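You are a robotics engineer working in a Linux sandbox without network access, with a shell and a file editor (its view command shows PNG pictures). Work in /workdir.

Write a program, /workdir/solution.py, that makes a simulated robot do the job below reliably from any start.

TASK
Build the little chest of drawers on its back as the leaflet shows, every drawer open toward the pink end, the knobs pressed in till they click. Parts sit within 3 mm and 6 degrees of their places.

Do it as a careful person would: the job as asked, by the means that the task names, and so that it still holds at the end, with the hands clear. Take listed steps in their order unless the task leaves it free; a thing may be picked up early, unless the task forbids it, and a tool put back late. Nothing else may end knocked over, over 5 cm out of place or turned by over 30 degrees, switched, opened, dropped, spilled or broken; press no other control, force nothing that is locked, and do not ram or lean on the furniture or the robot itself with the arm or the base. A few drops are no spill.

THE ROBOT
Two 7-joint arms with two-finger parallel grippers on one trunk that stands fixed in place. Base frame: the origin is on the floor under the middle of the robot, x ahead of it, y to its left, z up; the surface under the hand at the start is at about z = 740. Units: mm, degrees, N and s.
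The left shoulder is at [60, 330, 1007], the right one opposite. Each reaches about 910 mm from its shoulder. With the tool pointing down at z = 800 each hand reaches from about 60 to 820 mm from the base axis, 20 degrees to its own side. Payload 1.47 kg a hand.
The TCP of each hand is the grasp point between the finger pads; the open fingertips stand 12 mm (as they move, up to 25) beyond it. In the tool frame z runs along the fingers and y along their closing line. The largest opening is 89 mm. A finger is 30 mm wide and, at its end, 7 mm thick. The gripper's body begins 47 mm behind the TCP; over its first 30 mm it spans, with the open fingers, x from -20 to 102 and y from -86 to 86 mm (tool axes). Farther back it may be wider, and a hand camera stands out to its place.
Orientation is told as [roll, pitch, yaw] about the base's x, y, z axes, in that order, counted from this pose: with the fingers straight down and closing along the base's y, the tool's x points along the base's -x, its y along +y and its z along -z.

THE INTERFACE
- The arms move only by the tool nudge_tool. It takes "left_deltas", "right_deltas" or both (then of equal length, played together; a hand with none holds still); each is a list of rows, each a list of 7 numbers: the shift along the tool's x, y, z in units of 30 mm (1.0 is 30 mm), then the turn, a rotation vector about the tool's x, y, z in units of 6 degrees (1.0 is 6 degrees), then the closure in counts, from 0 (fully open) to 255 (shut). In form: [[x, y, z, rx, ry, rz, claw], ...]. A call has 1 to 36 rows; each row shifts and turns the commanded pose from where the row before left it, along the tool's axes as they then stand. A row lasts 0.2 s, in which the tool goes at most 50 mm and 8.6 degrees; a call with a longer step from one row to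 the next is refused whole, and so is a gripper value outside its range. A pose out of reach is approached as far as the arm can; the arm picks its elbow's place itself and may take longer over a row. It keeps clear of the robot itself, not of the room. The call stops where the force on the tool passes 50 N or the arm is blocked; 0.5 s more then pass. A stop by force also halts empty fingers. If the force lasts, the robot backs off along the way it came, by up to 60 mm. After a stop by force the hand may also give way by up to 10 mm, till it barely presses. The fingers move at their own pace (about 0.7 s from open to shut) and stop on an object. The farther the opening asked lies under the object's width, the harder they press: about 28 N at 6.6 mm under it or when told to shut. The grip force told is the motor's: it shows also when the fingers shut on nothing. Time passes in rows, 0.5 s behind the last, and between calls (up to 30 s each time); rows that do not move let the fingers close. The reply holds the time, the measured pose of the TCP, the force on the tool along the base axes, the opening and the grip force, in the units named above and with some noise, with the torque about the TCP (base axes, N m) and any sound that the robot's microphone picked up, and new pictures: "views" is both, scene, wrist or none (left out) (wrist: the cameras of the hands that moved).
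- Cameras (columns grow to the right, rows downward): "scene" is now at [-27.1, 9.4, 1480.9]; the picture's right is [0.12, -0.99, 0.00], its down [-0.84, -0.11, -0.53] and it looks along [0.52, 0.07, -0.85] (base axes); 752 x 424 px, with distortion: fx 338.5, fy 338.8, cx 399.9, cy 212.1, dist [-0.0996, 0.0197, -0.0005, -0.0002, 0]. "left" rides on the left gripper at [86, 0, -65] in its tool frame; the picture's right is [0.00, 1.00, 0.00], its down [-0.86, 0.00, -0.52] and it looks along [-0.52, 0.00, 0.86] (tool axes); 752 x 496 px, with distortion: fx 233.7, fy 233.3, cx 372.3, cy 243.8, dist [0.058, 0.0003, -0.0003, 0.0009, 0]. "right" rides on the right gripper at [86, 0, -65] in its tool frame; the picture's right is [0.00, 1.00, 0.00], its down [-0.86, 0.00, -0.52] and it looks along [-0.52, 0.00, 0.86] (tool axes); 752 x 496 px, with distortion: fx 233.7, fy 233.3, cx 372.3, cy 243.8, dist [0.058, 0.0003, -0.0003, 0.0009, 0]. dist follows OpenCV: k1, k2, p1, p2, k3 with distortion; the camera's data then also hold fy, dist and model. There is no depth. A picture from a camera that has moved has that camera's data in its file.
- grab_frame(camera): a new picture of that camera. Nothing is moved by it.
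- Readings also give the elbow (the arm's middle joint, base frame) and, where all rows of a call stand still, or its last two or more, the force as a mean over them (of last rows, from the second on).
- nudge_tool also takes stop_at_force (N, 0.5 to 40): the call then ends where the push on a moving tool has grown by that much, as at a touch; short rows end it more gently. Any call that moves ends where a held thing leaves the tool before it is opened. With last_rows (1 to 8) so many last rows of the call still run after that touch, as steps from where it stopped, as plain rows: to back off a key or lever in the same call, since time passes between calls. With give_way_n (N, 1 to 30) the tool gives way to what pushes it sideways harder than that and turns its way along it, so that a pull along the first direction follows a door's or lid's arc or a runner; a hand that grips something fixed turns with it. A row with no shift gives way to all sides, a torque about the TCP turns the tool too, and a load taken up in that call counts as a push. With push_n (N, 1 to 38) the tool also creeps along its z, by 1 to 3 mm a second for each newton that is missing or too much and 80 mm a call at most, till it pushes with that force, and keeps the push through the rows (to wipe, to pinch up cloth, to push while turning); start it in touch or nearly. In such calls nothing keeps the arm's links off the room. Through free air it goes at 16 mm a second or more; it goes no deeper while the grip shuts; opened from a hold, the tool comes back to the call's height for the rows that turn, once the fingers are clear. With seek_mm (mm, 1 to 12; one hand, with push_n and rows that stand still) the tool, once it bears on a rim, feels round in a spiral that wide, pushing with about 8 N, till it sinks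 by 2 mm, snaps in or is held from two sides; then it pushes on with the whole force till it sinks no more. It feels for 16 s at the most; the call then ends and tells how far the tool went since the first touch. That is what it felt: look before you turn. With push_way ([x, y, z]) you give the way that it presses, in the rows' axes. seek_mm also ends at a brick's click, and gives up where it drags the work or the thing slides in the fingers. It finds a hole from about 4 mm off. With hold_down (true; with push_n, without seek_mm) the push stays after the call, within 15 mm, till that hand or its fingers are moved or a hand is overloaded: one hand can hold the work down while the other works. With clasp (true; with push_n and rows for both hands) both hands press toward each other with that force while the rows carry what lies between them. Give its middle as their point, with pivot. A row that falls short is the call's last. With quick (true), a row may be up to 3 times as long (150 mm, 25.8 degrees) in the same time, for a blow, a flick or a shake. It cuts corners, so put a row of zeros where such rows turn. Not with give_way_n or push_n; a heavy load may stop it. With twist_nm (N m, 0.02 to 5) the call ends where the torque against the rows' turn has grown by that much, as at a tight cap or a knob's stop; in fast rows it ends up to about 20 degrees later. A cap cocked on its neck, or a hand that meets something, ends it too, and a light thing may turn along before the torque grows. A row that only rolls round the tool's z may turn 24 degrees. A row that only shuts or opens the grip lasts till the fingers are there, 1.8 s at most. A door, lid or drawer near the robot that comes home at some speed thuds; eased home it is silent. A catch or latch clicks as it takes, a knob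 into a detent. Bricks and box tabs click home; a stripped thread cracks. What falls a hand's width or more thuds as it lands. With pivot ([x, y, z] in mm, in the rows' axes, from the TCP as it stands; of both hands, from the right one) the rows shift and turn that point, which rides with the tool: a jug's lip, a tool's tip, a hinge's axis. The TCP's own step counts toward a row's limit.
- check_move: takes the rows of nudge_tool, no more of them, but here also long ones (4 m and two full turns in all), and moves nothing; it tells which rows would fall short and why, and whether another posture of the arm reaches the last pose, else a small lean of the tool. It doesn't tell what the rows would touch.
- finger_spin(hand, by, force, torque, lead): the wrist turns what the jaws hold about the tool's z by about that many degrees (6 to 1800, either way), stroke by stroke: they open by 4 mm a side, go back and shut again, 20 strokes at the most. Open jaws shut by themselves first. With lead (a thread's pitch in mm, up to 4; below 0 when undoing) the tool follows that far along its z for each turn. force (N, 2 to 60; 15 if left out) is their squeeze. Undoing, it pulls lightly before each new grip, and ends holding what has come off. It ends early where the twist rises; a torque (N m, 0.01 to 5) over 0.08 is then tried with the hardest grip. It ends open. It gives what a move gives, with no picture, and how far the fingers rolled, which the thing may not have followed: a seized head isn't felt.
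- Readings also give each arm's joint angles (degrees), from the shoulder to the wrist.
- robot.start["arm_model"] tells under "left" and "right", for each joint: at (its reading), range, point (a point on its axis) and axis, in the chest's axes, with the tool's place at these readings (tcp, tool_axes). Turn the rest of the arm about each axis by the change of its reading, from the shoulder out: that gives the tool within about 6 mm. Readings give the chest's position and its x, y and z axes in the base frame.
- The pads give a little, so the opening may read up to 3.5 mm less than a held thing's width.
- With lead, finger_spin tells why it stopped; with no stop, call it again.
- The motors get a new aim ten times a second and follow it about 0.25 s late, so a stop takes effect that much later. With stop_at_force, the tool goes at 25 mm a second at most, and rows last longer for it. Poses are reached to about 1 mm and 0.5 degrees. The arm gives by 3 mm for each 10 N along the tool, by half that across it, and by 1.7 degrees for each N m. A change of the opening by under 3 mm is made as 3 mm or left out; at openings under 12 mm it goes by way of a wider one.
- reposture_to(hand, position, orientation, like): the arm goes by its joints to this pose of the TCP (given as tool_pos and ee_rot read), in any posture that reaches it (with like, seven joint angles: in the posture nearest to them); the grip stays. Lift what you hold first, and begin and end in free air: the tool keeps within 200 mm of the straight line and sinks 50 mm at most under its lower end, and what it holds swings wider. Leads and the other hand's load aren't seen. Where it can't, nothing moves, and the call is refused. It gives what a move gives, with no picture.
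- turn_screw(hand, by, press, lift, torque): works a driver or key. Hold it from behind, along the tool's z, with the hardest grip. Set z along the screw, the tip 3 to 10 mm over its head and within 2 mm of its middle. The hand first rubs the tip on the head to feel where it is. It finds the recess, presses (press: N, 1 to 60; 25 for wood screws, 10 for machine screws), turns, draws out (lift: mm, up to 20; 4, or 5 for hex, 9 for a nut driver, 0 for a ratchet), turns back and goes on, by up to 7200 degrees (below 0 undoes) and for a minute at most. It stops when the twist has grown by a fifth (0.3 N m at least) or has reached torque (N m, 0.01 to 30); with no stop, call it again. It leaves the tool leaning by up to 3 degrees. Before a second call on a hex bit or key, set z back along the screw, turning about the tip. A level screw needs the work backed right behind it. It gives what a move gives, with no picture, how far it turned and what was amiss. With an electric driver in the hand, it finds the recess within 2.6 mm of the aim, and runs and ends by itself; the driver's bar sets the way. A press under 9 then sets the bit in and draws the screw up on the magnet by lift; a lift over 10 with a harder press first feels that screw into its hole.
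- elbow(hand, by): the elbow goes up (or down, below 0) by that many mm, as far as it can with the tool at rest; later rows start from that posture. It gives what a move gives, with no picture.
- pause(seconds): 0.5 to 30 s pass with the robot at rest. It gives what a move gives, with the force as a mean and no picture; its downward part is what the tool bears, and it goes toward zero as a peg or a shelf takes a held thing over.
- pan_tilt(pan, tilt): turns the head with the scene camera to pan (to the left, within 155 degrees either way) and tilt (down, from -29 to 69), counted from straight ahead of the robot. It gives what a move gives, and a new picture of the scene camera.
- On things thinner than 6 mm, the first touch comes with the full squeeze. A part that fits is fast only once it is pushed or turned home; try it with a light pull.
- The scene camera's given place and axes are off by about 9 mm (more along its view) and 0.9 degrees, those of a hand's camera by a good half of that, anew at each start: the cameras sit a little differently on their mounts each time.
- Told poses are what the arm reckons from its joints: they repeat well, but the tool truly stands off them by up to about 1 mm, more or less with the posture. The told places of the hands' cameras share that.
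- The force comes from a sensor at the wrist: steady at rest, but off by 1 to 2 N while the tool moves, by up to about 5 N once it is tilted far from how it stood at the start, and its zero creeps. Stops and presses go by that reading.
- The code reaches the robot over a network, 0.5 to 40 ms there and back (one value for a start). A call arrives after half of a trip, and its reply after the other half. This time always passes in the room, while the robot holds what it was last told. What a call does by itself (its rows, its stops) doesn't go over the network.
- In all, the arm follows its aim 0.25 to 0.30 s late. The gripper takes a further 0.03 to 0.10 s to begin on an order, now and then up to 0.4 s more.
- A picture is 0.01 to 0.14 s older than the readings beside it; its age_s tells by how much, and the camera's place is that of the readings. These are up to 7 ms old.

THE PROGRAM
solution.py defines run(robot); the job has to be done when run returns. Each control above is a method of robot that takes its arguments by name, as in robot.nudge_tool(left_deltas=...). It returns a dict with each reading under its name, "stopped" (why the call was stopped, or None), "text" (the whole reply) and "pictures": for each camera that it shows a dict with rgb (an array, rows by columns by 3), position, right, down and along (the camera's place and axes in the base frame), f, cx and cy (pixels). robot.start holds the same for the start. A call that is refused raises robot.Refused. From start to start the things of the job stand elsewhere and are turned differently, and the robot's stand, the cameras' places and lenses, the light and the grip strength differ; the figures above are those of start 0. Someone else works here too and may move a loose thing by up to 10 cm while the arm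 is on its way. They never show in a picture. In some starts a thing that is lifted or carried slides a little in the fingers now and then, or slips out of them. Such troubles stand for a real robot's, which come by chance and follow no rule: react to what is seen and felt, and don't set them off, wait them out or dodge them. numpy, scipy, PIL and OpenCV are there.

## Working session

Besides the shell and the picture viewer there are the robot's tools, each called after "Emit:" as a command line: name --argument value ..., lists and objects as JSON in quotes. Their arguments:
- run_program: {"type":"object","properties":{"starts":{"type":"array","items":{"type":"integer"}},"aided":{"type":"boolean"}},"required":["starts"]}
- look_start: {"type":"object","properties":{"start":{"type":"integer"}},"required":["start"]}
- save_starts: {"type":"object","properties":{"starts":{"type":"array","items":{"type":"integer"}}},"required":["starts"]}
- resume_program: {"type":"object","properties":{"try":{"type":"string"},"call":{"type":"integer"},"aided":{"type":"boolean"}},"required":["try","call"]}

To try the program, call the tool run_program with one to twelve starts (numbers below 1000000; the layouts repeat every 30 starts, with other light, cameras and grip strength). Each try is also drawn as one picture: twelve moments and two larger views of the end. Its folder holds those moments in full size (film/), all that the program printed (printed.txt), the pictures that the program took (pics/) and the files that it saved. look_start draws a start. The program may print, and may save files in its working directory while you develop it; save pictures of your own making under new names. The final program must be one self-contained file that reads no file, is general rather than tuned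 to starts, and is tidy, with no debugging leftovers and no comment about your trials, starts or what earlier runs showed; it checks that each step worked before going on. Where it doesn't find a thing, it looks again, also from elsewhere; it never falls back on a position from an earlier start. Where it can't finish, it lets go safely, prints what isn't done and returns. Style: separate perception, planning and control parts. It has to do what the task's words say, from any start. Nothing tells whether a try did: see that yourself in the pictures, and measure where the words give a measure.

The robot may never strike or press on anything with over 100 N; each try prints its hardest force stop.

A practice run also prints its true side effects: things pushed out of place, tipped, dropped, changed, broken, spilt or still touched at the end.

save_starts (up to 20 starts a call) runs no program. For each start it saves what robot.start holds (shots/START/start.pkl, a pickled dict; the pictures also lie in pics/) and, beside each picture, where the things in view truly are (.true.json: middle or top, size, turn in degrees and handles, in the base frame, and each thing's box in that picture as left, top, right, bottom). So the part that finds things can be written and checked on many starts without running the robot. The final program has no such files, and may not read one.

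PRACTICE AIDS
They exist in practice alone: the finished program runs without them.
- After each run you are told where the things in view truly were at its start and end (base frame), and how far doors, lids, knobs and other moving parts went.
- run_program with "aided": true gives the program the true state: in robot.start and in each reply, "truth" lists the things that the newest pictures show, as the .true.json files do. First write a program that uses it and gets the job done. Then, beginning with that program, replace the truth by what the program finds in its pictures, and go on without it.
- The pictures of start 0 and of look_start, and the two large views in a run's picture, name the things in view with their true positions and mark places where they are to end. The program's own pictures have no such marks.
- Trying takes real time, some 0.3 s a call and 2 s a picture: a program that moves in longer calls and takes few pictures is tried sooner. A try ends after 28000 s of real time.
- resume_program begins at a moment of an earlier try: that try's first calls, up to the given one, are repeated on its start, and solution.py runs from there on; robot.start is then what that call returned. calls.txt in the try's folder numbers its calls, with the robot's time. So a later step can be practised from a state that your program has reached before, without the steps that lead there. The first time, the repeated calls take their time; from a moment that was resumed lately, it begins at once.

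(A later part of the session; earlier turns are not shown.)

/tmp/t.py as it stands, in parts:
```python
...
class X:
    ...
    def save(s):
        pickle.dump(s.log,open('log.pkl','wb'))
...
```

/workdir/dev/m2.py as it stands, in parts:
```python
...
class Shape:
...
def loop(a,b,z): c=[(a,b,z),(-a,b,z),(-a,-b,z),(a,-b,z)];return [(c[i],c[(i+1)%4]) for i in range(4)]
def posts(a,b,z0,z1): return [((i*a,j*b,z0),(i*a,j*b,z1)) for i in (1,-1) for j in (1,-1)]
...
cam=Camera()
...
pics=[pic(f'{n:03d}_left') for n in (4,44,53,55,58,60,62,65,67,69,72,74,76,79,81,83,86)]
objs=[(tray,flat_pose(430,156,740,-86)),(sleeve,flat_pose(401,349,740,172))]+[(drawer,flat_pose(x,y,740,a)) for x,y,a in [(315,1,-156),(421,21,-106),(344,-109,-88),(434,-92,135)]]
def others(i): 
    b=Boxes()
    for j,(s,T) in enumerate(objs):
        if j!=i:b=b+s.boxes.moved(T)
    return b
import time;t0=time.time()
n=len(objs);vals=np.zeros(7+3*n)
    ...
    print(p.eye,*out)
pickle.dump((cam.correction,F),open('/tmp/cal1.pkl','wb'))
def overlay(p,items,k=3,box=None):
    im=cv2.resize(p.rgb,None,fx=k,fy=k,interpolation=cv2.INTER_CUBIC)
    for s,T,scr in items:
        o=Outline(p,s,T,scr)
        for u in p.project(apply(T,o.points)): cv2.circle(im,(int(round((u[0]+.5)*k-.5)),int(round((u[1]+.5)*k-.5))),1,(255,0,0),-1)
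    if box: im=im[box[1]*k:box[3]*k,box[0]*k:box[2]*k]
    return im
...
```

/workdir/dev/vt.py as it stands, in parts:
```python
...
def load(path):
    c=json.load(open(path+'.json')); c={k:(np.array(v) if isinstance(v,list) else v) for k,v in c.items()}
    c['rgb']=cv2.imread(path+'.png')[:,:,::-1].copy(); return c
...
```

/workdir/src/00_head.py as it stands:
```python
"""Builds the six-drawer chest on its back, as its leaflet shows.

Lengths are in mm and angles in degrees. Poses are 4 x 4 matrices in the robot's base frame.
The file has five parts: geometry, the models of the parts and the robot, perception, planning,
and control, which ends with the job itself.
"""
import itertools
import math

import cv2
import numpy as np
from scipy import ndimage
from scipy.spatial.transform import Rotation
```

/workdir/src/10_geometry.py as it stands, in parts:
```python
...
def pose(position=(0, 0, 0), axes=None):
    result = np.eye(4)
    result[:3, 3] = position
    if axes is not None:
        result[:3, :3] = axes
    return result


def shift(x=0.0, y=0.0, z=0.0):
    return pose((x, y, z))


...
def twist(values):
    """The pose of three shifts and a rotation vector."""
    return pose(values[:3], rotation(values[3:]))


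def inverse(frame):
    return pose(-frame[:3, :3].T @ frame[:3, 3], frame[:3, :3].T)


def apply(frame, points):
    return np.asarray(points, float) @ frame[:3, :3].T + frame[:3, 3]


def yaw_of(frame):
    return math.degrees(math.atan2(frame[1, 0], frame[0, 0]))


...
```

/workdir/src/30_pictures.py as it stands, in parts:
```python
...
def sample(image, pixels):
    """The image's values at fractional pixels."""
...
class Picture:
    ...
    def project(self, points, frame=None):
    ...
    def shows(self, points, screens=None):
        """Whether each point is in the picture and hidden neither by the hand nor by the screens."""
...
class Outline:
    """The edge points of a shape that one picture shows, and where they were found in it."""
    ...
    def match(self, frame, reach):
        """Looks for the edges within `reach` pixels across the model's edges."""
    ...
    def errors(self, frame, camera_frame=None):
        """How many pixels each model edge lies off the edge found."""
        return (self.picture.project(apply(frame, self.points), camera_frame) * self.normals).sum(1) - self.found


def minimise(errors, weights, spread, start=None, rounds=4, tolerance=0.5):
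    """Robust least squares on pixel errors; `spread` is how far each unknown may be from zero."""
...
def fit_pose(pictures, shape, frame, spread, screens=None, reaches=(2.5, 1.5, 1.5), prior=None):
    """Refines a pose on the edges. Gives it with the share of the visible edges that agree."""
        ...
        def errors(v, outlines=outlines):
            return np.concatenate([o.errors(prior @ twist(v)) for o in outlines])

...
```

View /workdir/v/a.png

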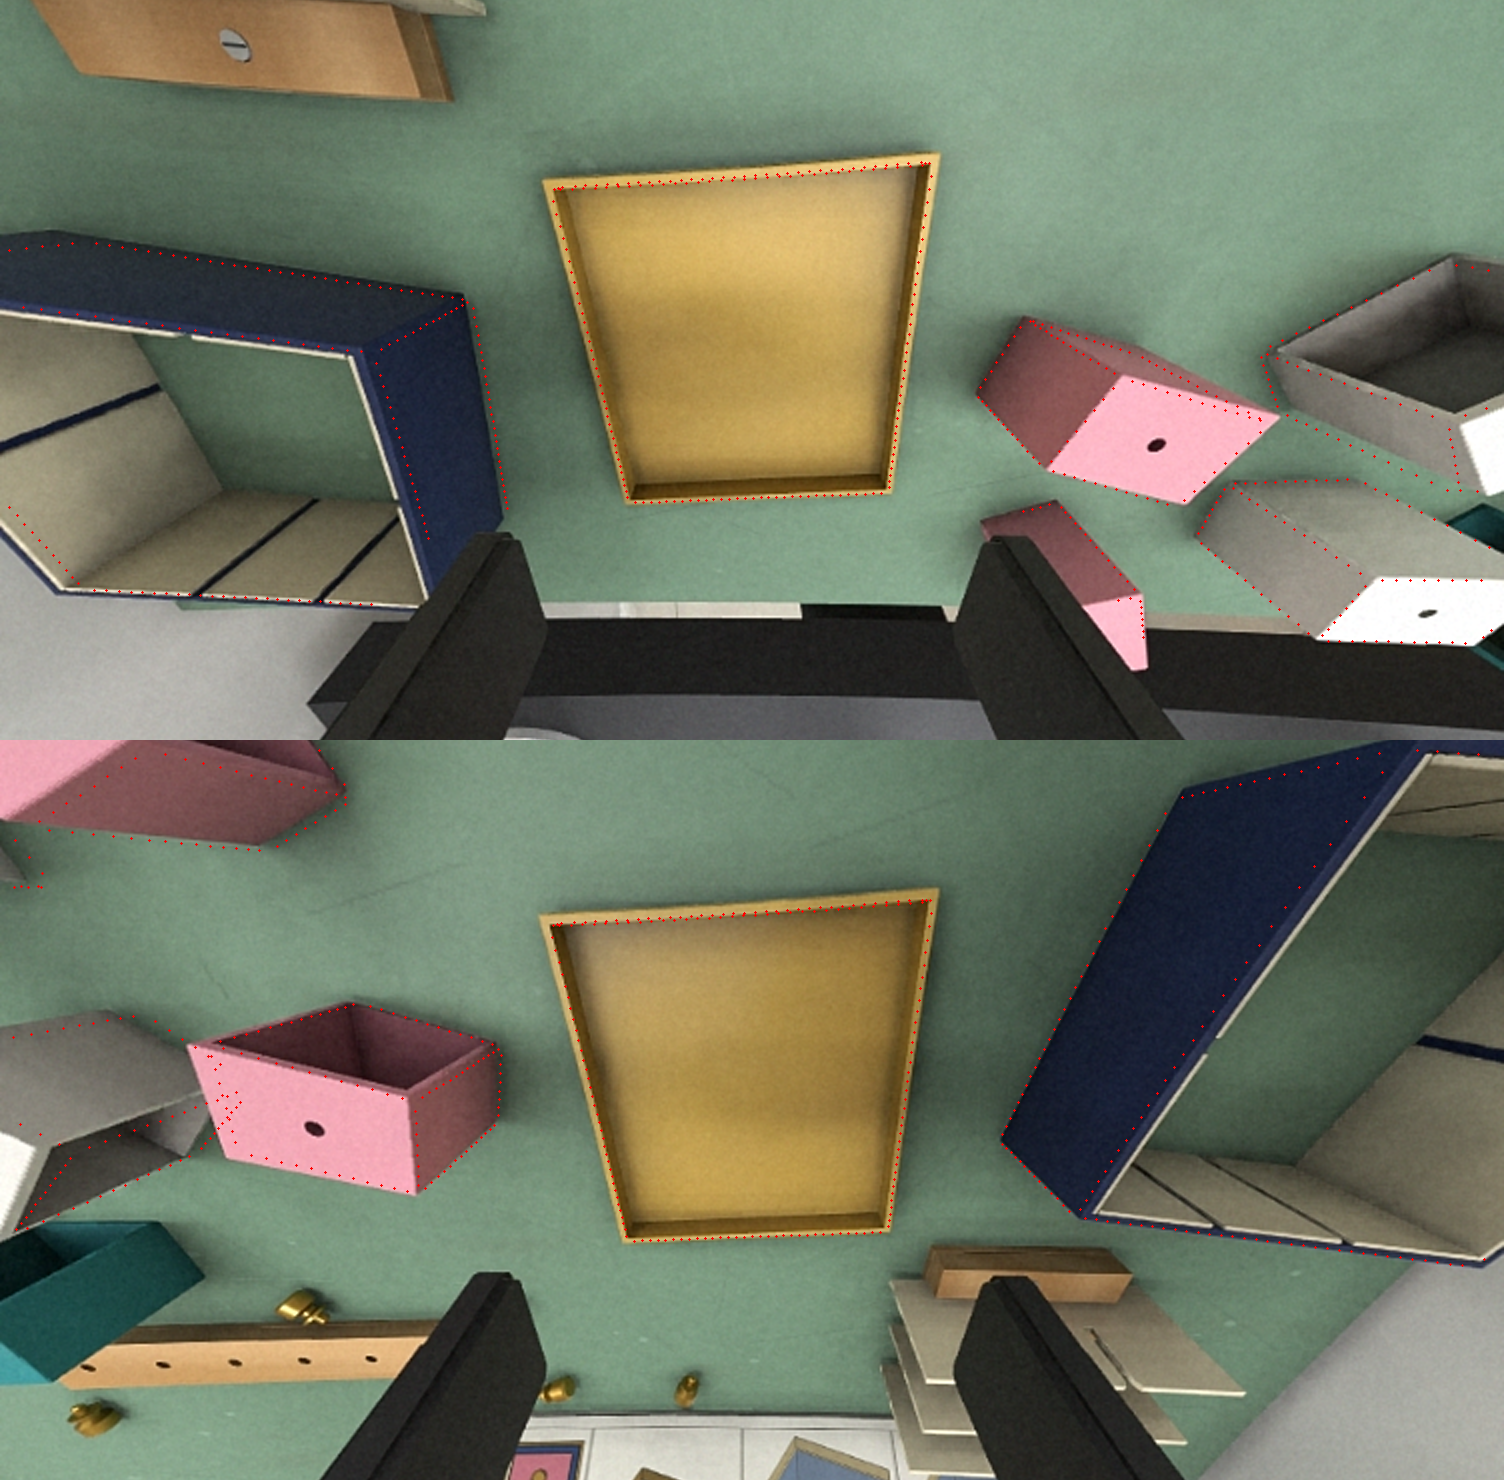

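```bash
cd /workdir; cat > dev/m3.py <<'E'
src=open('dev/m2.py').read()
exec(src[:src.index('import time;')]); exec(src[src.index('def overlay'):src.index('it=[')])
def patch(p,c,z,r,s):
    g=np.arange(-r,r+1e-6,s);X,Y=np.meshgrid(g+c[0],g+c[1],indexing='ij');P=np.stack([X,Y,np.full(X.shape,z)],-1)
    return sample(p.smooth,p.project(P)),P
def hole(p,c,z):
    if not p.shows(np.array([[c[0],c[1],z]]))[0]: return None
    im,P=patch(p,c,z,20,.5);g=im.sum(2)
    a=cv2.GaussianBlur(g,(0,0),2.5)
    ring=np.min([np.roll(a,(int(round(11*math.cos(t))),int(round(11*math.sin(t)))),(0,1)) for t in np.arange(12)*math.pi/6],0)
    sc=(a/ring)[12:-12,12:-12];i,j=np.unravel_index(sc.argmin(),sc.shape)
    if sc.min()>.6: return None
    c=P[i+12,j+12]
    for k in range(2):
        im,P=patch(p,c,z,5,.25);g=im.sum(2);r=np.linalg.norm(P-c,axis=2)
        bg=np.median(g[(r>4)&(r<5)]);w=np.clip((bg-g)/(bg-g.min())*1.5-.25,0,1)*(r<4.2)
        c=(P*w[...,None]).sum((0,1))/w.sum()
    return p.project(c),2*math.sqrt(w.sum()/16/math.pi)
pts=[(315,1,800),(421,21,800),(344,-109,800),(434,-92,800),(522,-158,800),(318,-200,800)]+[(598,-22-36*i,752) for i in range(4)]
obs=[]
for k,p in enumerate(pics):
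    for j,c in enumerate(pts):
        h=hole(p,c,c[2])
        if h: obs.append((k,j,h[0]));print(k,j,h[0],round(h[1],2),end=' | ')
from scipy.optimize import least_squares
pts=np.array(pts,float)
def res(v):
    C=twist(v[:6]);Q=pts+v[6:].reshape(-1,3)
    return np.r_[np.concatenate([pics[k].project(Q[j],pics[k].told@C)-u for k,j,u in obs])/.3,v[:3]/6,v[3:6]/.6,(v[6:].reshape(-1,3)/np.array([[10,10,.2]]*6+[[10,10,5]]*4)).ravel()]
r=least_squares(res,np.zeros(6+pts.size),loss='soft_l1');print();print(r.x[:6]);print(pts+r.x[6:].reshape(-1,3));print(r.fun[:2*len(obs)]*.3)
n=len(objs);vals=np.zeros(7+3*n);vals[:6]=r.x[:6]
def frames(v): return [objs[i][1]@twist([v[7+3*i],v[8+3*i],v[6],0,0,v[9+3*i]]) for i in range(n)]
for reach in (2,2,2,1.5,1.5):
    F=frames(vals);cam.correction=twist(vals[:6])
    O=[(i,Outline(p,objs[i][0],F[i],others(i)).match(F[i],reach)) for p in pics for i in range(n)]
    w=np.concatenate([o.weights for i,o in O])
    def err(v):
        F=frames(v);C=twist(v[:6]);return np.concatenate([o.errors(F[i],o.picture.told@C) for i,o in O])
    vals=minimise(err,w,[5]*3+[1]*3+[.1]+[5]*(3*n),vals,tolerance=reach/3)
    e=err(vals);print(reach,vals,np.median(np.abs(e[w>.5])),len(e))
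cam.correction=twist(vals[:6]);F=frames(vals)
for p in pics:
    out=[]
    for i in (0,1):
        T,q=fit_pose([p],objs[i][0],F[i],[5,5,5,0,0,5],others(i));d=inverse(F[i])@T
        out.append(str(np.r_[T[:3,3]-F[i][:3,3],yaw_of(d),q]))
    print(p.eye,*out)
pickle.dump((cam.correction,F),open('/tmp/cal1.pkl','wb'))
E
python3 dev/m3.py
```

```text
2 1 [577.76 252.21] 5.41 | 3 1 [361.58 359.89] 5.02 | 4 1 [156.78 224.02] 5.37 | 4 8 [151.71 340.03] 5.57 | 
[-1.39  1.92  5.2  -0.12  0.01 -0.12]
[[ 315.      1.    800.  ]
 [ 419.3    15.77  800.  ]
 [ 344.   -109.    800.  ]
 [ 434.    -92.    800.  ]
 [ 522.   -158.    800.  ]
 [ 318.   -200.    800.  ]
 [ 598.    -22.    752.  ]
 [ 598.    -58.    752.  ]
 [ 595.1  -103.69  753.56]
 [ 598.   -130.    752.  ]]
[-0.01 -0.    0.    0.01 -0.   -0.    0.01 -0.  ]
2 [-1.29  1.95  5.56 -0.1  -0.01 -0.17 -0.   -0.39  0.24 -0.13 -0.05 -0.05 -0.01 -0.08  0.28  0.98  0.02 -0.25 -0.3   0.05  0.34  0.01  0.14 -0.   -1.33] 0.8425336694920986 5265
2 [-1.14  1.94  6.01 -0.12 -0.03 -0.22 -0.   -0.83  0.5  -0.47 -0.24 -0.25 -0.04 -0.41  0.13  1.16 -0.2  -0.41 -0.43 -0.23  0.44 -0.13  0.63 -0.15 -2.88] 0.6708327157339795 5251
2 [-1.07  2.07  6.32 -0.11 -0.04 -0.27 -0.   -0.98  0.56 -0.58 -0.58 -0.58 -0.08 -0.77 -0.08  1.04 -0.4  -0.39 -0.39 -0.08  0.35 -0.37  0.97 -0.39 -3.57] 0.6210830629036934 5241
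1.5 [-1.1   1.95  6.48 -0.15 -0.04 -0.28  0.   -1.    0.57 -0.59 -0.8  -0.7  -0.05 -0.87 -0.22  0.97 -0.5  -0.44 -0.57  0.07  0.26 -0.55  1.35 -0.56 -3.88] 0.5522425878876902 5237
1.5 [-1.02  1.82  6.55 -0.19 -0.06 -0.28  0.   -0.99  0.56 -0.59 -0.92 -0.76 -0.02 -1.   -0.37  0.93 -0.56 -0.47 -0.75  0.33 -0.01 -0.59  1.54 -0.55 -4.01] 0.5356551824153115 5235
[430.52  75.31 959.7 ] [ 0.1   0.08 -1.74 -0.    0.77] [ 0.15  0.99 -1.25  0.19  0.8 ]
[429.41  74.63 899.52] [ 0.05  0.18  0.11 -0.01  0.79] [-0.72  0.2   1.03  0.73  0.8 ]
[510.76 156.34 939.24] [-0.11 -0.13 -1.42 -0.03  0.9 ] [ 0.1   1.15 -0.23  0.07  0.88]
[429.2  236.65 939.94] [ 0.02 -0.24 -0.86 -0.01  0.82] [-0.68 -0.16 -0.11 -0.47  0.75]
[348.94 155.66 939.24] [ 0.12 -0.25 -1.24  0.    0.82] [-2.14 -0.39  1.62  0.16  0.98]
[373.5   99.06 889.41] [-0.08  0.19 -0.08 -0.01  1.  ] [ 0.22  2.02 -0.04  0.01  0.85]
[488.02 100.29 889.52] [ 0.02 -0.   -0.03 -0.02  1.  ] [-0.77  0.17  1.28  0.28  1.  ]
[486.39 213.5  889.64] [ 0.25 -0.12  0.46 -0.03  1.  ] [-0.45  0.94 -1.8   0.17  0.42]
[481.65 331.69 929.24] [-0.14 -0.38 -0.51  0.1   0.52] [ 0.29  0.36 -0.22  0.23  0.76]
[401.62 268.92 909.81] [0. 0. 0. 0. 0.] [ 0.56  0.06 -0.03  0.24  0.75]
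[401.22 320.22 910.01] [0. 0. 0. 0. 0.] [ 0.16 -0.44 -0.2   0.16  0.99]
[349.88 318.12 909.74] [-0.27 -0.29  0.28  0.03  0.33] [ 0.96 -0.33 -0.02  0.14  0.97]
[430.07 349.79 909.72] [1.04 0.   0.23 0.05 0.46] [ 1.69 -0.5   0.14  0.14  0.99]
[561.12 219.44 919.83] [ 0.38 -0.34  0.44  0.2   0.56] [1.15 0.78 0.67 0.13 0.49]
[503.52 242.37 918.94] [-1.54  1.65  0.03 -1.07  0.52] [ 0.11 -0.26  0.95  0.06  0.31]
[464.4  271.92 909.34] [ 0.35 -0.16  0.02  0.28  0.48] [-0.06 -1.16 -0.2   0.03  0.25]
[558.83 286.   939.83] [-1.66  0.83 -0.67  0.03  0.68] [-1.45  1.23 -0.31  0.12  0.9 ]
```

```bash
cd /workdir; cat > dev/m4.py <<'E'
src=open('dev/m2.py').read()
exec(src[:src.index('import time;')]); exec(src[src.index('def overlay'):src.index('it=[')])
tray=Shape(tray.boxes,loop(66,71.5,16)+loop(66,71.5,0)+posts(66,71.5,0,16)+loop(63,68.5,16)+loop(63,68.5,3))
objs[0]=(tray,objs[0][1]);objs=objs[:2]+objs[3:4]
n=len(objs)
def frames(v): return [objs[i][1]@twist([v[7+3*i],v[8+3*i],v[6],0,0,v[9+3*i]]) for i in range(n)]
for tz in (7,9):
  vals=np.zeros(7+3*n);vals[:6]=[-1,1.8,tz,-.2,0,-.28]
  for reach in (3,3,2,2,2,2,2,1.5,1.5,1.5,1.5,1.5):
    F=frames(vals);cam.correction=twist(vals[:6])
    O=[(i,Outline(p,objs[i][0],F[i],others(i)).match(F[i],reach)) for p in pics for i in range(n)]
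    w=np.concatenate([o.weights for i,o in O])
    def err(v):
        F=frames(v);C=twist(v[:6]);return np.concatenate([o.errors(F[i],o.picture.told@C) for i,o in O])
    vals=minimise(err,w,[5]*3+[1]*3+[3]+[5]*(3*n),vals,tolerance=reach/3)
    e=err(vals)
  print(reach,vals,np.median(np.abs(e[w>.5])),len(e))
cam.correction=twist(vals[:6]);F=frames(vals)
for p in pics:
    out=[]
    for i in (0,1):
        T,q=fit_pose([p],objs[i][0],F[i],[5,5,5,0,0,5],others(i));d=inverse(F[i])@T
        out.append(str(np.r_[T[:3,3]-F[i][:3,3],yaw_of(d),q]))
    print(p.eye,*out)
pickle.dump((cam.correction,F),open('/tmp/cal1.pkl','wb'))
it=[(objs[i][0],F[i],others(i)) for i in range(n)]
vt.save('v/a.png',np.vstack([overlay(pics[j],it,2,(0,30,752,400)) for j in (2,10)]))
E
python3 dev/m4.py
```

```text
1.5 [ 0.01  2.46  4.79 -0.3  -0.28 -0.65  2.24 -0.76  0.39 -0.33 -0.69 -0.76  0.16  3.14  0.43  0.52] 0.5496145916965816 6951
1.5 [-1.28  2.43  8.33 -0.28  0.04 -0.43  2.01  0.59 -0.86 -0.41  0.07  0.83  0.38  0.99 -0.3   0.54] 0.25992757430714164 6892
[430.78  76.74 958.49] [ 0.09  0.12 -0.27  0.02  0.9 ] [ 0.34  1.06 -0.49 -0.03  0.84]
[429.67  76.07 898.31] [0.02 0.13 0.24 0.01 0.97] [-0.4   1.45 -0.63  0.49  0.81]
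[509.32 156.6  938.03] [-0.03  0.05 -0.26 -0.01  0.89] [-0.21  0.59 -0.58 -0.1   0.92]
[428.95 235.21 938.73] [-0.01 -0.03  0.2   0.02  0.91] [-0.1   0.12  0.01 -0.05  1.  ]
[350.38 155.4  938.03] [-0.07 -0.11 -0.11  0.02  0.91] [ 0.1   0.88 -1.39 -0.02  1.  ]
[374.7   99.89 888.2 ] [-0.15  0.19  0.02 -0.02  0.86] [-0.    1.09 -0.85 -0.09  1.  ]
[487.19 101.49 888.3 ] [ 0.03 -0.03 -0.04  0.    0.9 ] [-1.29  2.6  -1.56 -0.03  1.  ]
[485.19 212.66 888.44] [ 0.2   0.08  0.32 -0.03  0.91] [-0.11  0.78 -0.96 -0.09  0.84]
[480.2  331.94 928.04] [-0.07  0.1   0.1   0.01  0.93] [-0.25  0.1  -0.39 -0.1   0.99]
[401.88 270.35 908.6 ] [0. 0. 0. 0. 0.] [ 0.   -0.14 -0.45  0.04  0.93]
[401.47 321.65 908.79] [0. 0. 0. 0. 0.] [-0.26  0.57 -0.65 -0.08  1.  ]
[351.01 319.06 908.54] [ 2.96 -1.63 -2.72 -0.09  1.  ] [ 0.16  0.32 -0.4  -0.08  0.98]
[428.63 350.05 908.51] [-0.93 -1.81 -1.92  0.06  1.  ] [ 0.04 -0.23 -0.48 -0.1   0.99]
[561.38 220.88 918.62] [-0.91 -0.16 -2.18  0.03  0.91] [-0.74  0.1  -0.9  -0.03  0.99]
[504.72 243.21 917.73] [-0.22 -0.28 -1.55  0.03  0.81] [-0.38  0.11 -0.56 -0.07  0.97]
[465.84 272.16 908.13] [ 0.88 -1.19 -3.61  0.08  0.99] [ 0.11  0.18 -0.53 -0.    0.82]
[557.46 286.51 938.62] [-0.04  0.1   0.32 -0.04  0.96] [-0.57  0.14 -0.65 -0.04  0.86]
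```

View /workdir/v/a.png

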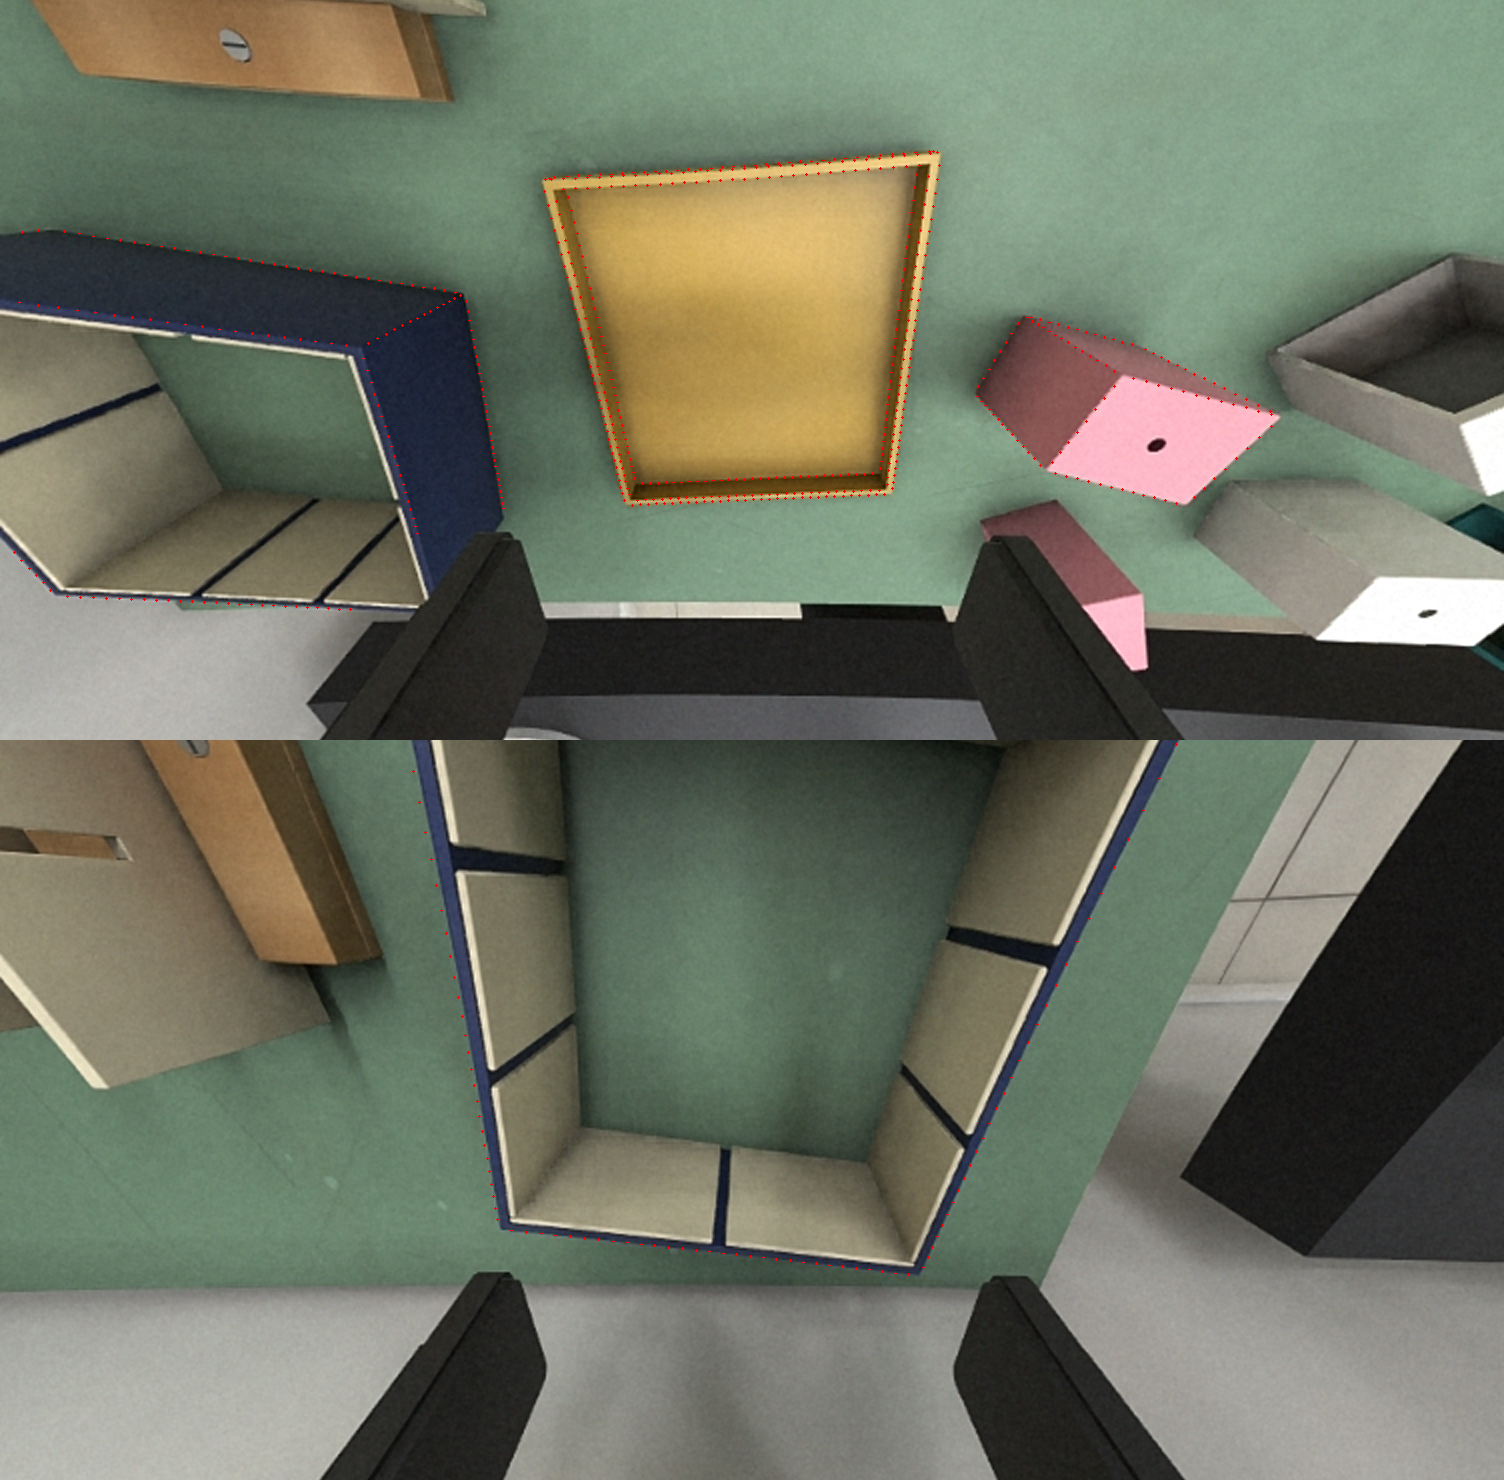

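```bash
cd /workdir; cat > dev/m5.py <<'E'
src=open('dev/m2.py').read()
exec(src[:src.index('import time;')])
cam.correction,F=pickle.load(open('/tmp/cal1.pkl','rb'))
def plane(p,T,o,u,v,nu,nv,s=0.1):
    U,V=np.meshgrid(np.arange(0,nu,s),np.arange(0,nv,s));P=np.array(o)+U[...,None]*np.array(u)+V[...,None]*np.array(v)
    uv=p.project(apply(T,P)).astype(np.float32)
    return cv2.remap(p.rgb,uv[...,0],uv[...,1],cv2.INTER_CUBIC)
def prof(p,T,o,u,v,nu,nv):
    im=plane(p,T,o,u,v,nu,nv,0.05).astype(float).mean(0)
    g=np.linalg.norm(np.gradient(ndimage.gaussian_filter1d(im,3,axis=0),axis=0),axis=1)*20
    k=[i for i in range(1,len(g)-1) if g[i]>g[i-1] and g[i]>=g[i+1] and g[i]>12]
    return [(round(float(np.dot(o,u)+i*.05),2),int(g[i])) for i in k]
if __name__=='__main__':
  for j in (1,5,6,7):
    p=pics[j];print('tray',apply(inverse(F[0]),p.eye))
    print(prof(p,F[0],(58,-30,16),(1,0,0),(0,1,0),12,60),prof(p,F[0],(-70,-30,16),(1,0,0),(0,1,0),12,60))
    print(prof(p,F[0],(-30,63,16),(0,1,0),(1,0,0),12,60),prof(p,F[0],(-30,-75,16),(0,1,0),(1,0,0),12,60))
  S=F[1]@shift(z=-.5)
  for j in (9,10,11,12,8):
    p=pics[j];print('sleeve',apply(inverse(S),p.eye))
    print(prof(p,S,(54,-15,60),(1,0,0),(0,1,0),12,30),prof(p,S,(-66,-15,60),(1,0,0),(0,1,0),12,30))
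    print(prof(p,S,(10,60,60),(0,1,0),(1,0,0),12,30),prof(p,S,(10,-72,60),(0,1,0),(1,0,0),12,30))
    print('  groove',prof(p,S,(58,-30,60),(0,1,0),(1,0,0),60,1),prof(p,S,(-59,-30,60),(0,1,0),(1,0,0),60,1),prof(p,S,(-8,63.5,60),(1,0,0),(0,1,0),16,1),prof(p,S,(-8,-64.5,60),(1,0,0),(0,1,0),16,1))
  a=plane(pics[10],S,(-70,-75,60),(1,0,0),(0,1,0),140,150,.2)
  b=plane(pics[12],S,(-70,-75,60),(1,0,0),(0,1,0),140,150,.2)
  I=pose([0,0,2])
  c=plane(pics[15],I,(537.5,370,815),(0,-1,0),(0,0,-1),140,75,.2)
  d=plane(pics[16],I,(537.5,370,815),(0,-1,0),(0,0,-1),140,75,.2)
  e=plane(pics[9],S,(-57.5,-70,65),(0,1,0),(0,0,-1),140,75,.2)
  f=plane(pics[12],S,(57.5,-70,65),(0,1,0),(0,0,-1),140,75,.2)
  vt.save('v/a.png',np.vstack([np.hstack([a,b]),np.hstack([c,d]),np.hstack([e,f])]))
E
python3 dev/m5.py
```

```text
tray [ 79.16  -4.49 156.3 ]
[(59.15, 14), (60.45, 15), (62.0, 29), (62.85, 198), (63.7, 22), (65.0, 21), (65.8, 168), (66.55, 37), (67.25, 39), (68.8, 12)] [(-67.55, 13), (-66.0, 66), (-63.5, 68)]
[(67.65, 13), (68.8, 138), (71.55, 114)] [(-71.5, 100), (-69.75, 16), (-68.7, 158), (-67.6, 12), (-66.05, 12), (-64.25, 13), (-63.3, 53)]
tray [ 51.94 -57.85 146.19]
[(58.45, 18), (61.3, 15), (61.95, 25), (62.8, 210), (63.6, 20), (65.8, 160)] [(-67.15, 16), (-65.9, 84), (-63.25, 75)]
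[(67.1, 12), (68.65, 120), (71.25, 70)] [(-72.35, 29), (-71.7, 158), (-69.45, 15), (-68.7, 157), (-67.65, 22), (-65.3, 12)]
tray [ 57.39  54.51 146.3 ]
[(58.95, 19), (60.6, 16), (62.05, 24), (63.0, 223), (63.85, 23), (65.25, 28), (66.0, 186)] [(-67.2, 16), (-65.8, 79), (-63.15, 78)]
[(67.7, 21), (68.55, 148), (69.35, 16), (71.45, 177)] [(-71.2, 53), (-68.5, 134), (-67.0, 13)]
tray [-53.69  59.48 146.43]
[(61.8, 17), (63.25, 177), (66.0, 102), (67.25, 19)] [(-66.9, 27), (-66.05, 179), (-63.2, 81), (-62.4, 38), (-61.65, 13), (-59.2, 14)]
[(68.05, 91), (68.85, 206), (69.65, 18), (71.75, 172)] [(-71.45, 55), (-68.8, 142), (-67.25, 14)]
sleeve [-11.38  77.   167.09]
[(57.85, 149), (59.4, 315), (60.4, 48), (61.5, 14), (62.5, 117), (63.45, 18)] [(-63.35, 17), (-62.55, 106), (-61.8, 19), (-60.35, 43), (-59.4, 355), (-57.9, 217), (-56.9, 15)]
[(62.55, 25), (63.45, 378), (65.0, 432), (65.7, 42), (67.35, 17), (67.85, 58), (68.4, 47), (71.4, 69)] [(-67.85, 90), (-64.9, 170), (-63.2, 73)]
  groove [(-27.6, 13), (-26.9, 12), (-25.9, 12), (-24.95, 20), (-23.7, 137), (-22.7, 71), (-21.8, 40), (-20.75, 13), (-19.2, 189), (-17.8, 25), (-14.8, 15), (-13.45, 18), (-12.25, 16), (-10.2, 17), (-7.6, 14), (-6.7, 13), (-4.55, 13), (-3.95, 17), (-2.05, 16), (-1.35, 21), (-0.7, 15), (2.6, 15), (3.65, 12), (6.9, 17), (7.45, 12), (8.45, 15), (10.1, 22), (10.7, 21), (12.55, 17), (13.45, 21), (14.8, 12), (15.6, 28), (16.25, 23), (16.95, 14), (17.45, 14), (18.2, 12), (18.75, 43), (19.8, 256), (21.45, 14), (22.65, 16), (23.85, 394), (24.65, 35), (26.75, 26), (27.25, 25), (28.2, 12), (29.45, 19)] [(-28.3, 12), (-24.55, 59), (-23.45, 179), (-22.5, 102), (-21.8, 65), (-20.8, 56), (-19.35, 261), (-18.15, 49), (-15.65, 12), (-9.5, 12), (-4.85, 12), (11.05, 15), (16.5, 18), (18.5, 45), (19.5, 192), (19.9, 185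), (20.6, 132), (21.95, 18), (22.85, 37), (23.95, 387), (24.75, 50), (26.6, 16)] [(-7.75, 22), (-6.3, 22), (-5.65, 19), (-4.15, 20), (-2.9, 16), (-1.95, 389), (-1.05, 19), (2.3, 385), (3.0, 26), (5.3, 23), (6.5, 16), (7.1, 21)] [(-7.05, 22), (-5.25, 21), (-4.35, 12), (-3.2, 19), (-2.2, 271), (-0.7, 20), (1.05, 28), (2.15, 236), (3.45, 42), (7.65, 16)]
sleeve [ -4.17  26.21 167.29]
[(58.0, 189), (59.65, 427), (60.45, 70), (61.95, 22), (62.75, 147), (63.55, 20)] [(-62.7, 18), (-62.05, 125), (-61.45, 36), (-59.65, 99), (-58.95, 485), (-57.4, 241), (-56.55, 15)]
[] [(-68.35, 39), (-66.5, 31), (-65.25, 242), (-63.55, 79)]
  groove [(-29.65, 14), (-28.2, 14), (-26.15, 14), (-25.8, 17), (-25.1, 15), (-23.6, 205), (-22.05, 15), (-19.8, 370), (-18.95, 34), (-18.55, 32), (-17.0, 15), (-16.6, 15), (-15.0, 16), (-14.3, 22), (-10.65, 12), (-8.5, 13), (-7.65, 16), (-5.35, 21), (-0.05, 14), (1.25, 20), (2.25, 12), (3.75, 26), (4.95, 17), (9.75, 22), (10.45, 17), (14.25, 16), (18.45, 28), (19.15, 450), (19.9, 19), (22.25, 21), (23.2, 412), (24.0, 22), (25.0, 14), (27.8, 23), (28.65, 22)] [(-28.45, 21), (-27.2, 12), (-26.3, 17), (-24.95, 17), (-24.05, 273), (-22.5, 15), (-20.85, 39), (-19.75, 398), (-18.7, 52), (-15.15, 17), (-14.55, 15), (-14.0, 12), (-12.75, 18), (-12.2, 31), (-10.1, 26), (-9.55, 25), (-9.05, 25), (-6.95, 37), (-5.9, 17), (-5.45, 22), (-4.35, 14), (-3.55, 13), (-2.35, 15), (-0.45, 27), (0.75, 18), (2.85, 19), (3.75, 30), (4.65, 17), (5.6, 24), (6.6, 17), (8.05, 29), (9.05, 12), (9.7, 18), (10.85, 17), (12.0, 26), (12.3, 26), (13.0, 14), (13.6, 29), (14.85, 16), (16.0, 23), (17.4, 33), (18.3, 29), (19.1, 400), (20.8, 17), (21.3, 16), (22.6, 22), (23.45, 431), (24.15, 36), (24.95, 12), (25.7, 29), (26.7, 33), (27.6, 13), (28.05, 35), (28.95, 27), (29.75, 18)] [] [(-5.15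, 36), (-4.5, 26), (-3.6, 15), (-2.6, 43), (-1.75, 385), (-0.5, 30), (1.05, 31), (2.35, 331), (3.6, 13), (5.2, 18), (5.5, 18), (6.3, 14), (7.2, 13)]
sleeve [ 45.5   35.47 167.03]
[(54.35, 16), (55.4, 17), (57.7, 174), (59.2, 342), (59.95, 33), (61.8, 19), (62.4, 69)] [(-63.75, 17), (-62.8, 24), (-60.8, 56), (-59.7, 309), (-58.2, 170)]
[(63.05, 293), (63.85, 13), (64.4, 514), (64.9, 111), (67.15, 55), (67.6, 177), (68.1, 19), (71.2, 12)] [(-68.35, 41), (-66.4, 35), (-65.2, 237), (-63.5, 70)]
  groove [(-29.35, 12), (-24.9, 29), (-24.0, 189), (-22.65, 26), (-21.55, 21), (-20.8, 36), (-19.7, 259), (-18.8, 37), (-11.3, 20), (-8.95, 12), (-8.35, 17), (-7.75, 13), (-7.15, 12), (-3.9, 13), (-0.5, 19), (0.95, 21), (1.75, 21), (3.35, 15), (13.1, 24), (13.65, 14), (17.45, 13), (18.2, 36), (18.95, 261), (19.8, 63), (21.55, 14), (22.3, 12), (23.2, 283), (24.05, 16), (24.6, 19), (25.4, 12), (25.95, 17), (27.95, 24), (29.3, 17)] [(-28.8, 12), (-28.25, 21), (-27.0, 34), (-26.25, 38), (-25.3, 24), (-23.6, 249), (-22.05, 14), (-20.9, 18), (-19.75, 319), (-18.75, 44), (-17.25, 26), (-15.75, 31), (-14.85, 16), (-14.35, 27), (-13.7, 16), (-13.25, 14), (-11.55, 40), (-10.25, 12), (-9.65, 29), (-8.8, 27), (-8.2, 38), (-4.75, 18), (-4.2, 30), (-3.65, 20), (-2.95, 17), (-2.05, 19), (-0.9, 12), (0.6, 16), (1.85, 20), (2.35, 25), (3.6, 45), (4.3, 20), (5.7, 15), (6.1, 16), (6.5, 12), (6.9, 39), (7.45, 67), (8.6, 29), (9.35, 33), (10.2, 20), (11.4, 12), (12.3, 37), (14.1, 29), (14.95, 18), (15.4, 16), (16.15, 28), (16.85, 22), (18.5, 42), (19.4, 376), (20.45, 22), (22.15, 17), (23.25, 329), (24.3, 68), (25.4, 33), (26.0, 18), (26.5, 19), (28.2, 14), (29.5, 15)] [(-7.65, 34), (-7.05, 16), (-6.4, 17), (-5.35, 29), (-4.1, 15), (-3.45, 20), (-3.1, 12), (-2.35, 343), (-1.1, 39), (0.35, 15), (1.2, 33),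 (2.05, 421), (2.8, 25), (3.3, 23), (4.6, 19), (5.95, 18), (6.7, 29), (7.2, 65)] [(-7.55, 15), (-6.6, 35), (-5.5, 17), (-4.4, 33), (-3.5, 21), (-2.1, 180), (-0.85, 21), (1.95, 208), (3.7, 15), (5.05, 15), (5.65, 19), (6.6, 28)]
sleeve [-27.32  -5.53 167.  ]
[(58.05, 92), (59.4, 208), (60.55, 25), (62.45, 129), (63.7, 15)] [(-55.25, 49), (-54.4, 45)]
[(62.65, 14), (63.7, 242), (65.05, 384), (65.9, 81), (67.35, 20), (68.2, 130), (69.05, 17)] [(-68.5, 16), (-67.85, 84), (-67.15, 25), (-65.5, 67), (-64.7, 399), (-63.95, 13), (-63.05, 137)]
  groove [(-27.65, 13), (-26.55, 12), (-24.45, 24), (-23.5, 232), (-22.4, 19), (-20.4, 20), (-20.0, 18), (-19.2, 336), (-18.4, 25), (-18.0, 29), (-16.2, 27), (-14.3, 15), (-13.85, 15), (-9.3, 15), (-7.75, 20), (-6.05, 18), (-1.85, 24), (3.4, 26), (4.6, 30), (6.25, 15), (8.4, 13), (11.6, 20), (12.7, 14), (13.95, 21), (15.55, 24), (17.15, 18), (17.9, 21), (18.65, 36), (19.65, 225), (22.75, 31), (23.9, 223), (25.25, 14)] [] [(-6.7, 15), (-5.2, 24), (-3.05, 63), (-2.15, 386), (-1.3, 26), (-0.55, 13), (0.85, 19), (2.25, 320), (2.95, 37), (3.9, 17), (4.65, 22), (5.1, 25), (5.55, 16), (6.35, 29)] [(-7.55, 28), (-6.6, 15), (-5.25, 21), (-3.9, 15), (-3.25, 16), (-2.2, 410), (-1.3, 20), (0.85, 22), (2.05, 352), (4.15, 20), (6.35, 12), (7.15, 16)]
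sleeve [-80.84   5.58 186.53]
[(58.1, 133), (59.75, 205), (62.75, 69)] [(-62.75, 33), (-62.05, 71), (-60.0, 39), (-59.15, 362), (-57.65, 272), (-56.75, 23)]
[(62.1, 14), (63.45, 226), (64.85, 265), (66.05, 27), (67.95, 108), (69.1, 17)] [(-69.2, 13), (-68.2, 88), (-67.2, 12), (-66.25, 26), (-65.1, 222), (-63.45, 74)]
  groove [(-29.65, 30), (-28.55, 13), (-27.75, 15), (-25.25, 15), (-24.65, 15), (-23.6, 261), (-22.1, 28), (-20.85, 30), (-19.5, 248), (-18.35, 37), (-15.4, 22), (-13.9, 21), (-12.55, 13), (-11.7, 24), (-10.0, 20), (-9.0, 16), (-7.9, 13), (-5.75, 19), (0.25, 13), (1.4, 36), (2.25, 14), (4.2, 21), (6.5, 22), (8.45, 21), (11.0, 15), (11.75, 14), (15.3, 15), (17.95, 35), (19.35, 245), (20.55, 22), (21.85, 23), (23.45, 291), (24.5, 33), (25.3, 15), (26.3, 14), (26.75, 12), (29.15, 18)] [(-29.8, 16), (-27.15, 22), (-26.35, 31), (-24.3, 47), (-23.6, 244), (-21.75, 15), (-20.4, 15), (-19.25, 283), (-18.25, 19), (-17.8, 20), (-13.9, 13), (-11.5, 12), (-10.8, 26), (-8.7, 15), (-4.9, 16), (0.55, 19), (1.65, 12), (3.0, 12), (7.95, 12), (10.65, 14), (14.95, 14), (17.3, 12), (18.4, 21), (19.45, 296), (20.6, 17), (21.55, 15), (22.7, 18), (23.8, 335), (24.9, 18)] [(-7.45, 22), (-6.35, 30), (-5.3, 29), (-4.15, 33), (-3.15, 28), (-1.95, 240), (0.6, 47), (1.5, 65), (2.5, 183), (3.65, 33), (4.85, 22), (6.1, 28), (7.3, 20)] [(-7.5, 12), (-3.6, 17), (-2.0, 222), (-0.55, 14), (0.4, 24), (1.1, 62), (1.85, 118), (2.45, 126), (3.65, 30)]
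```

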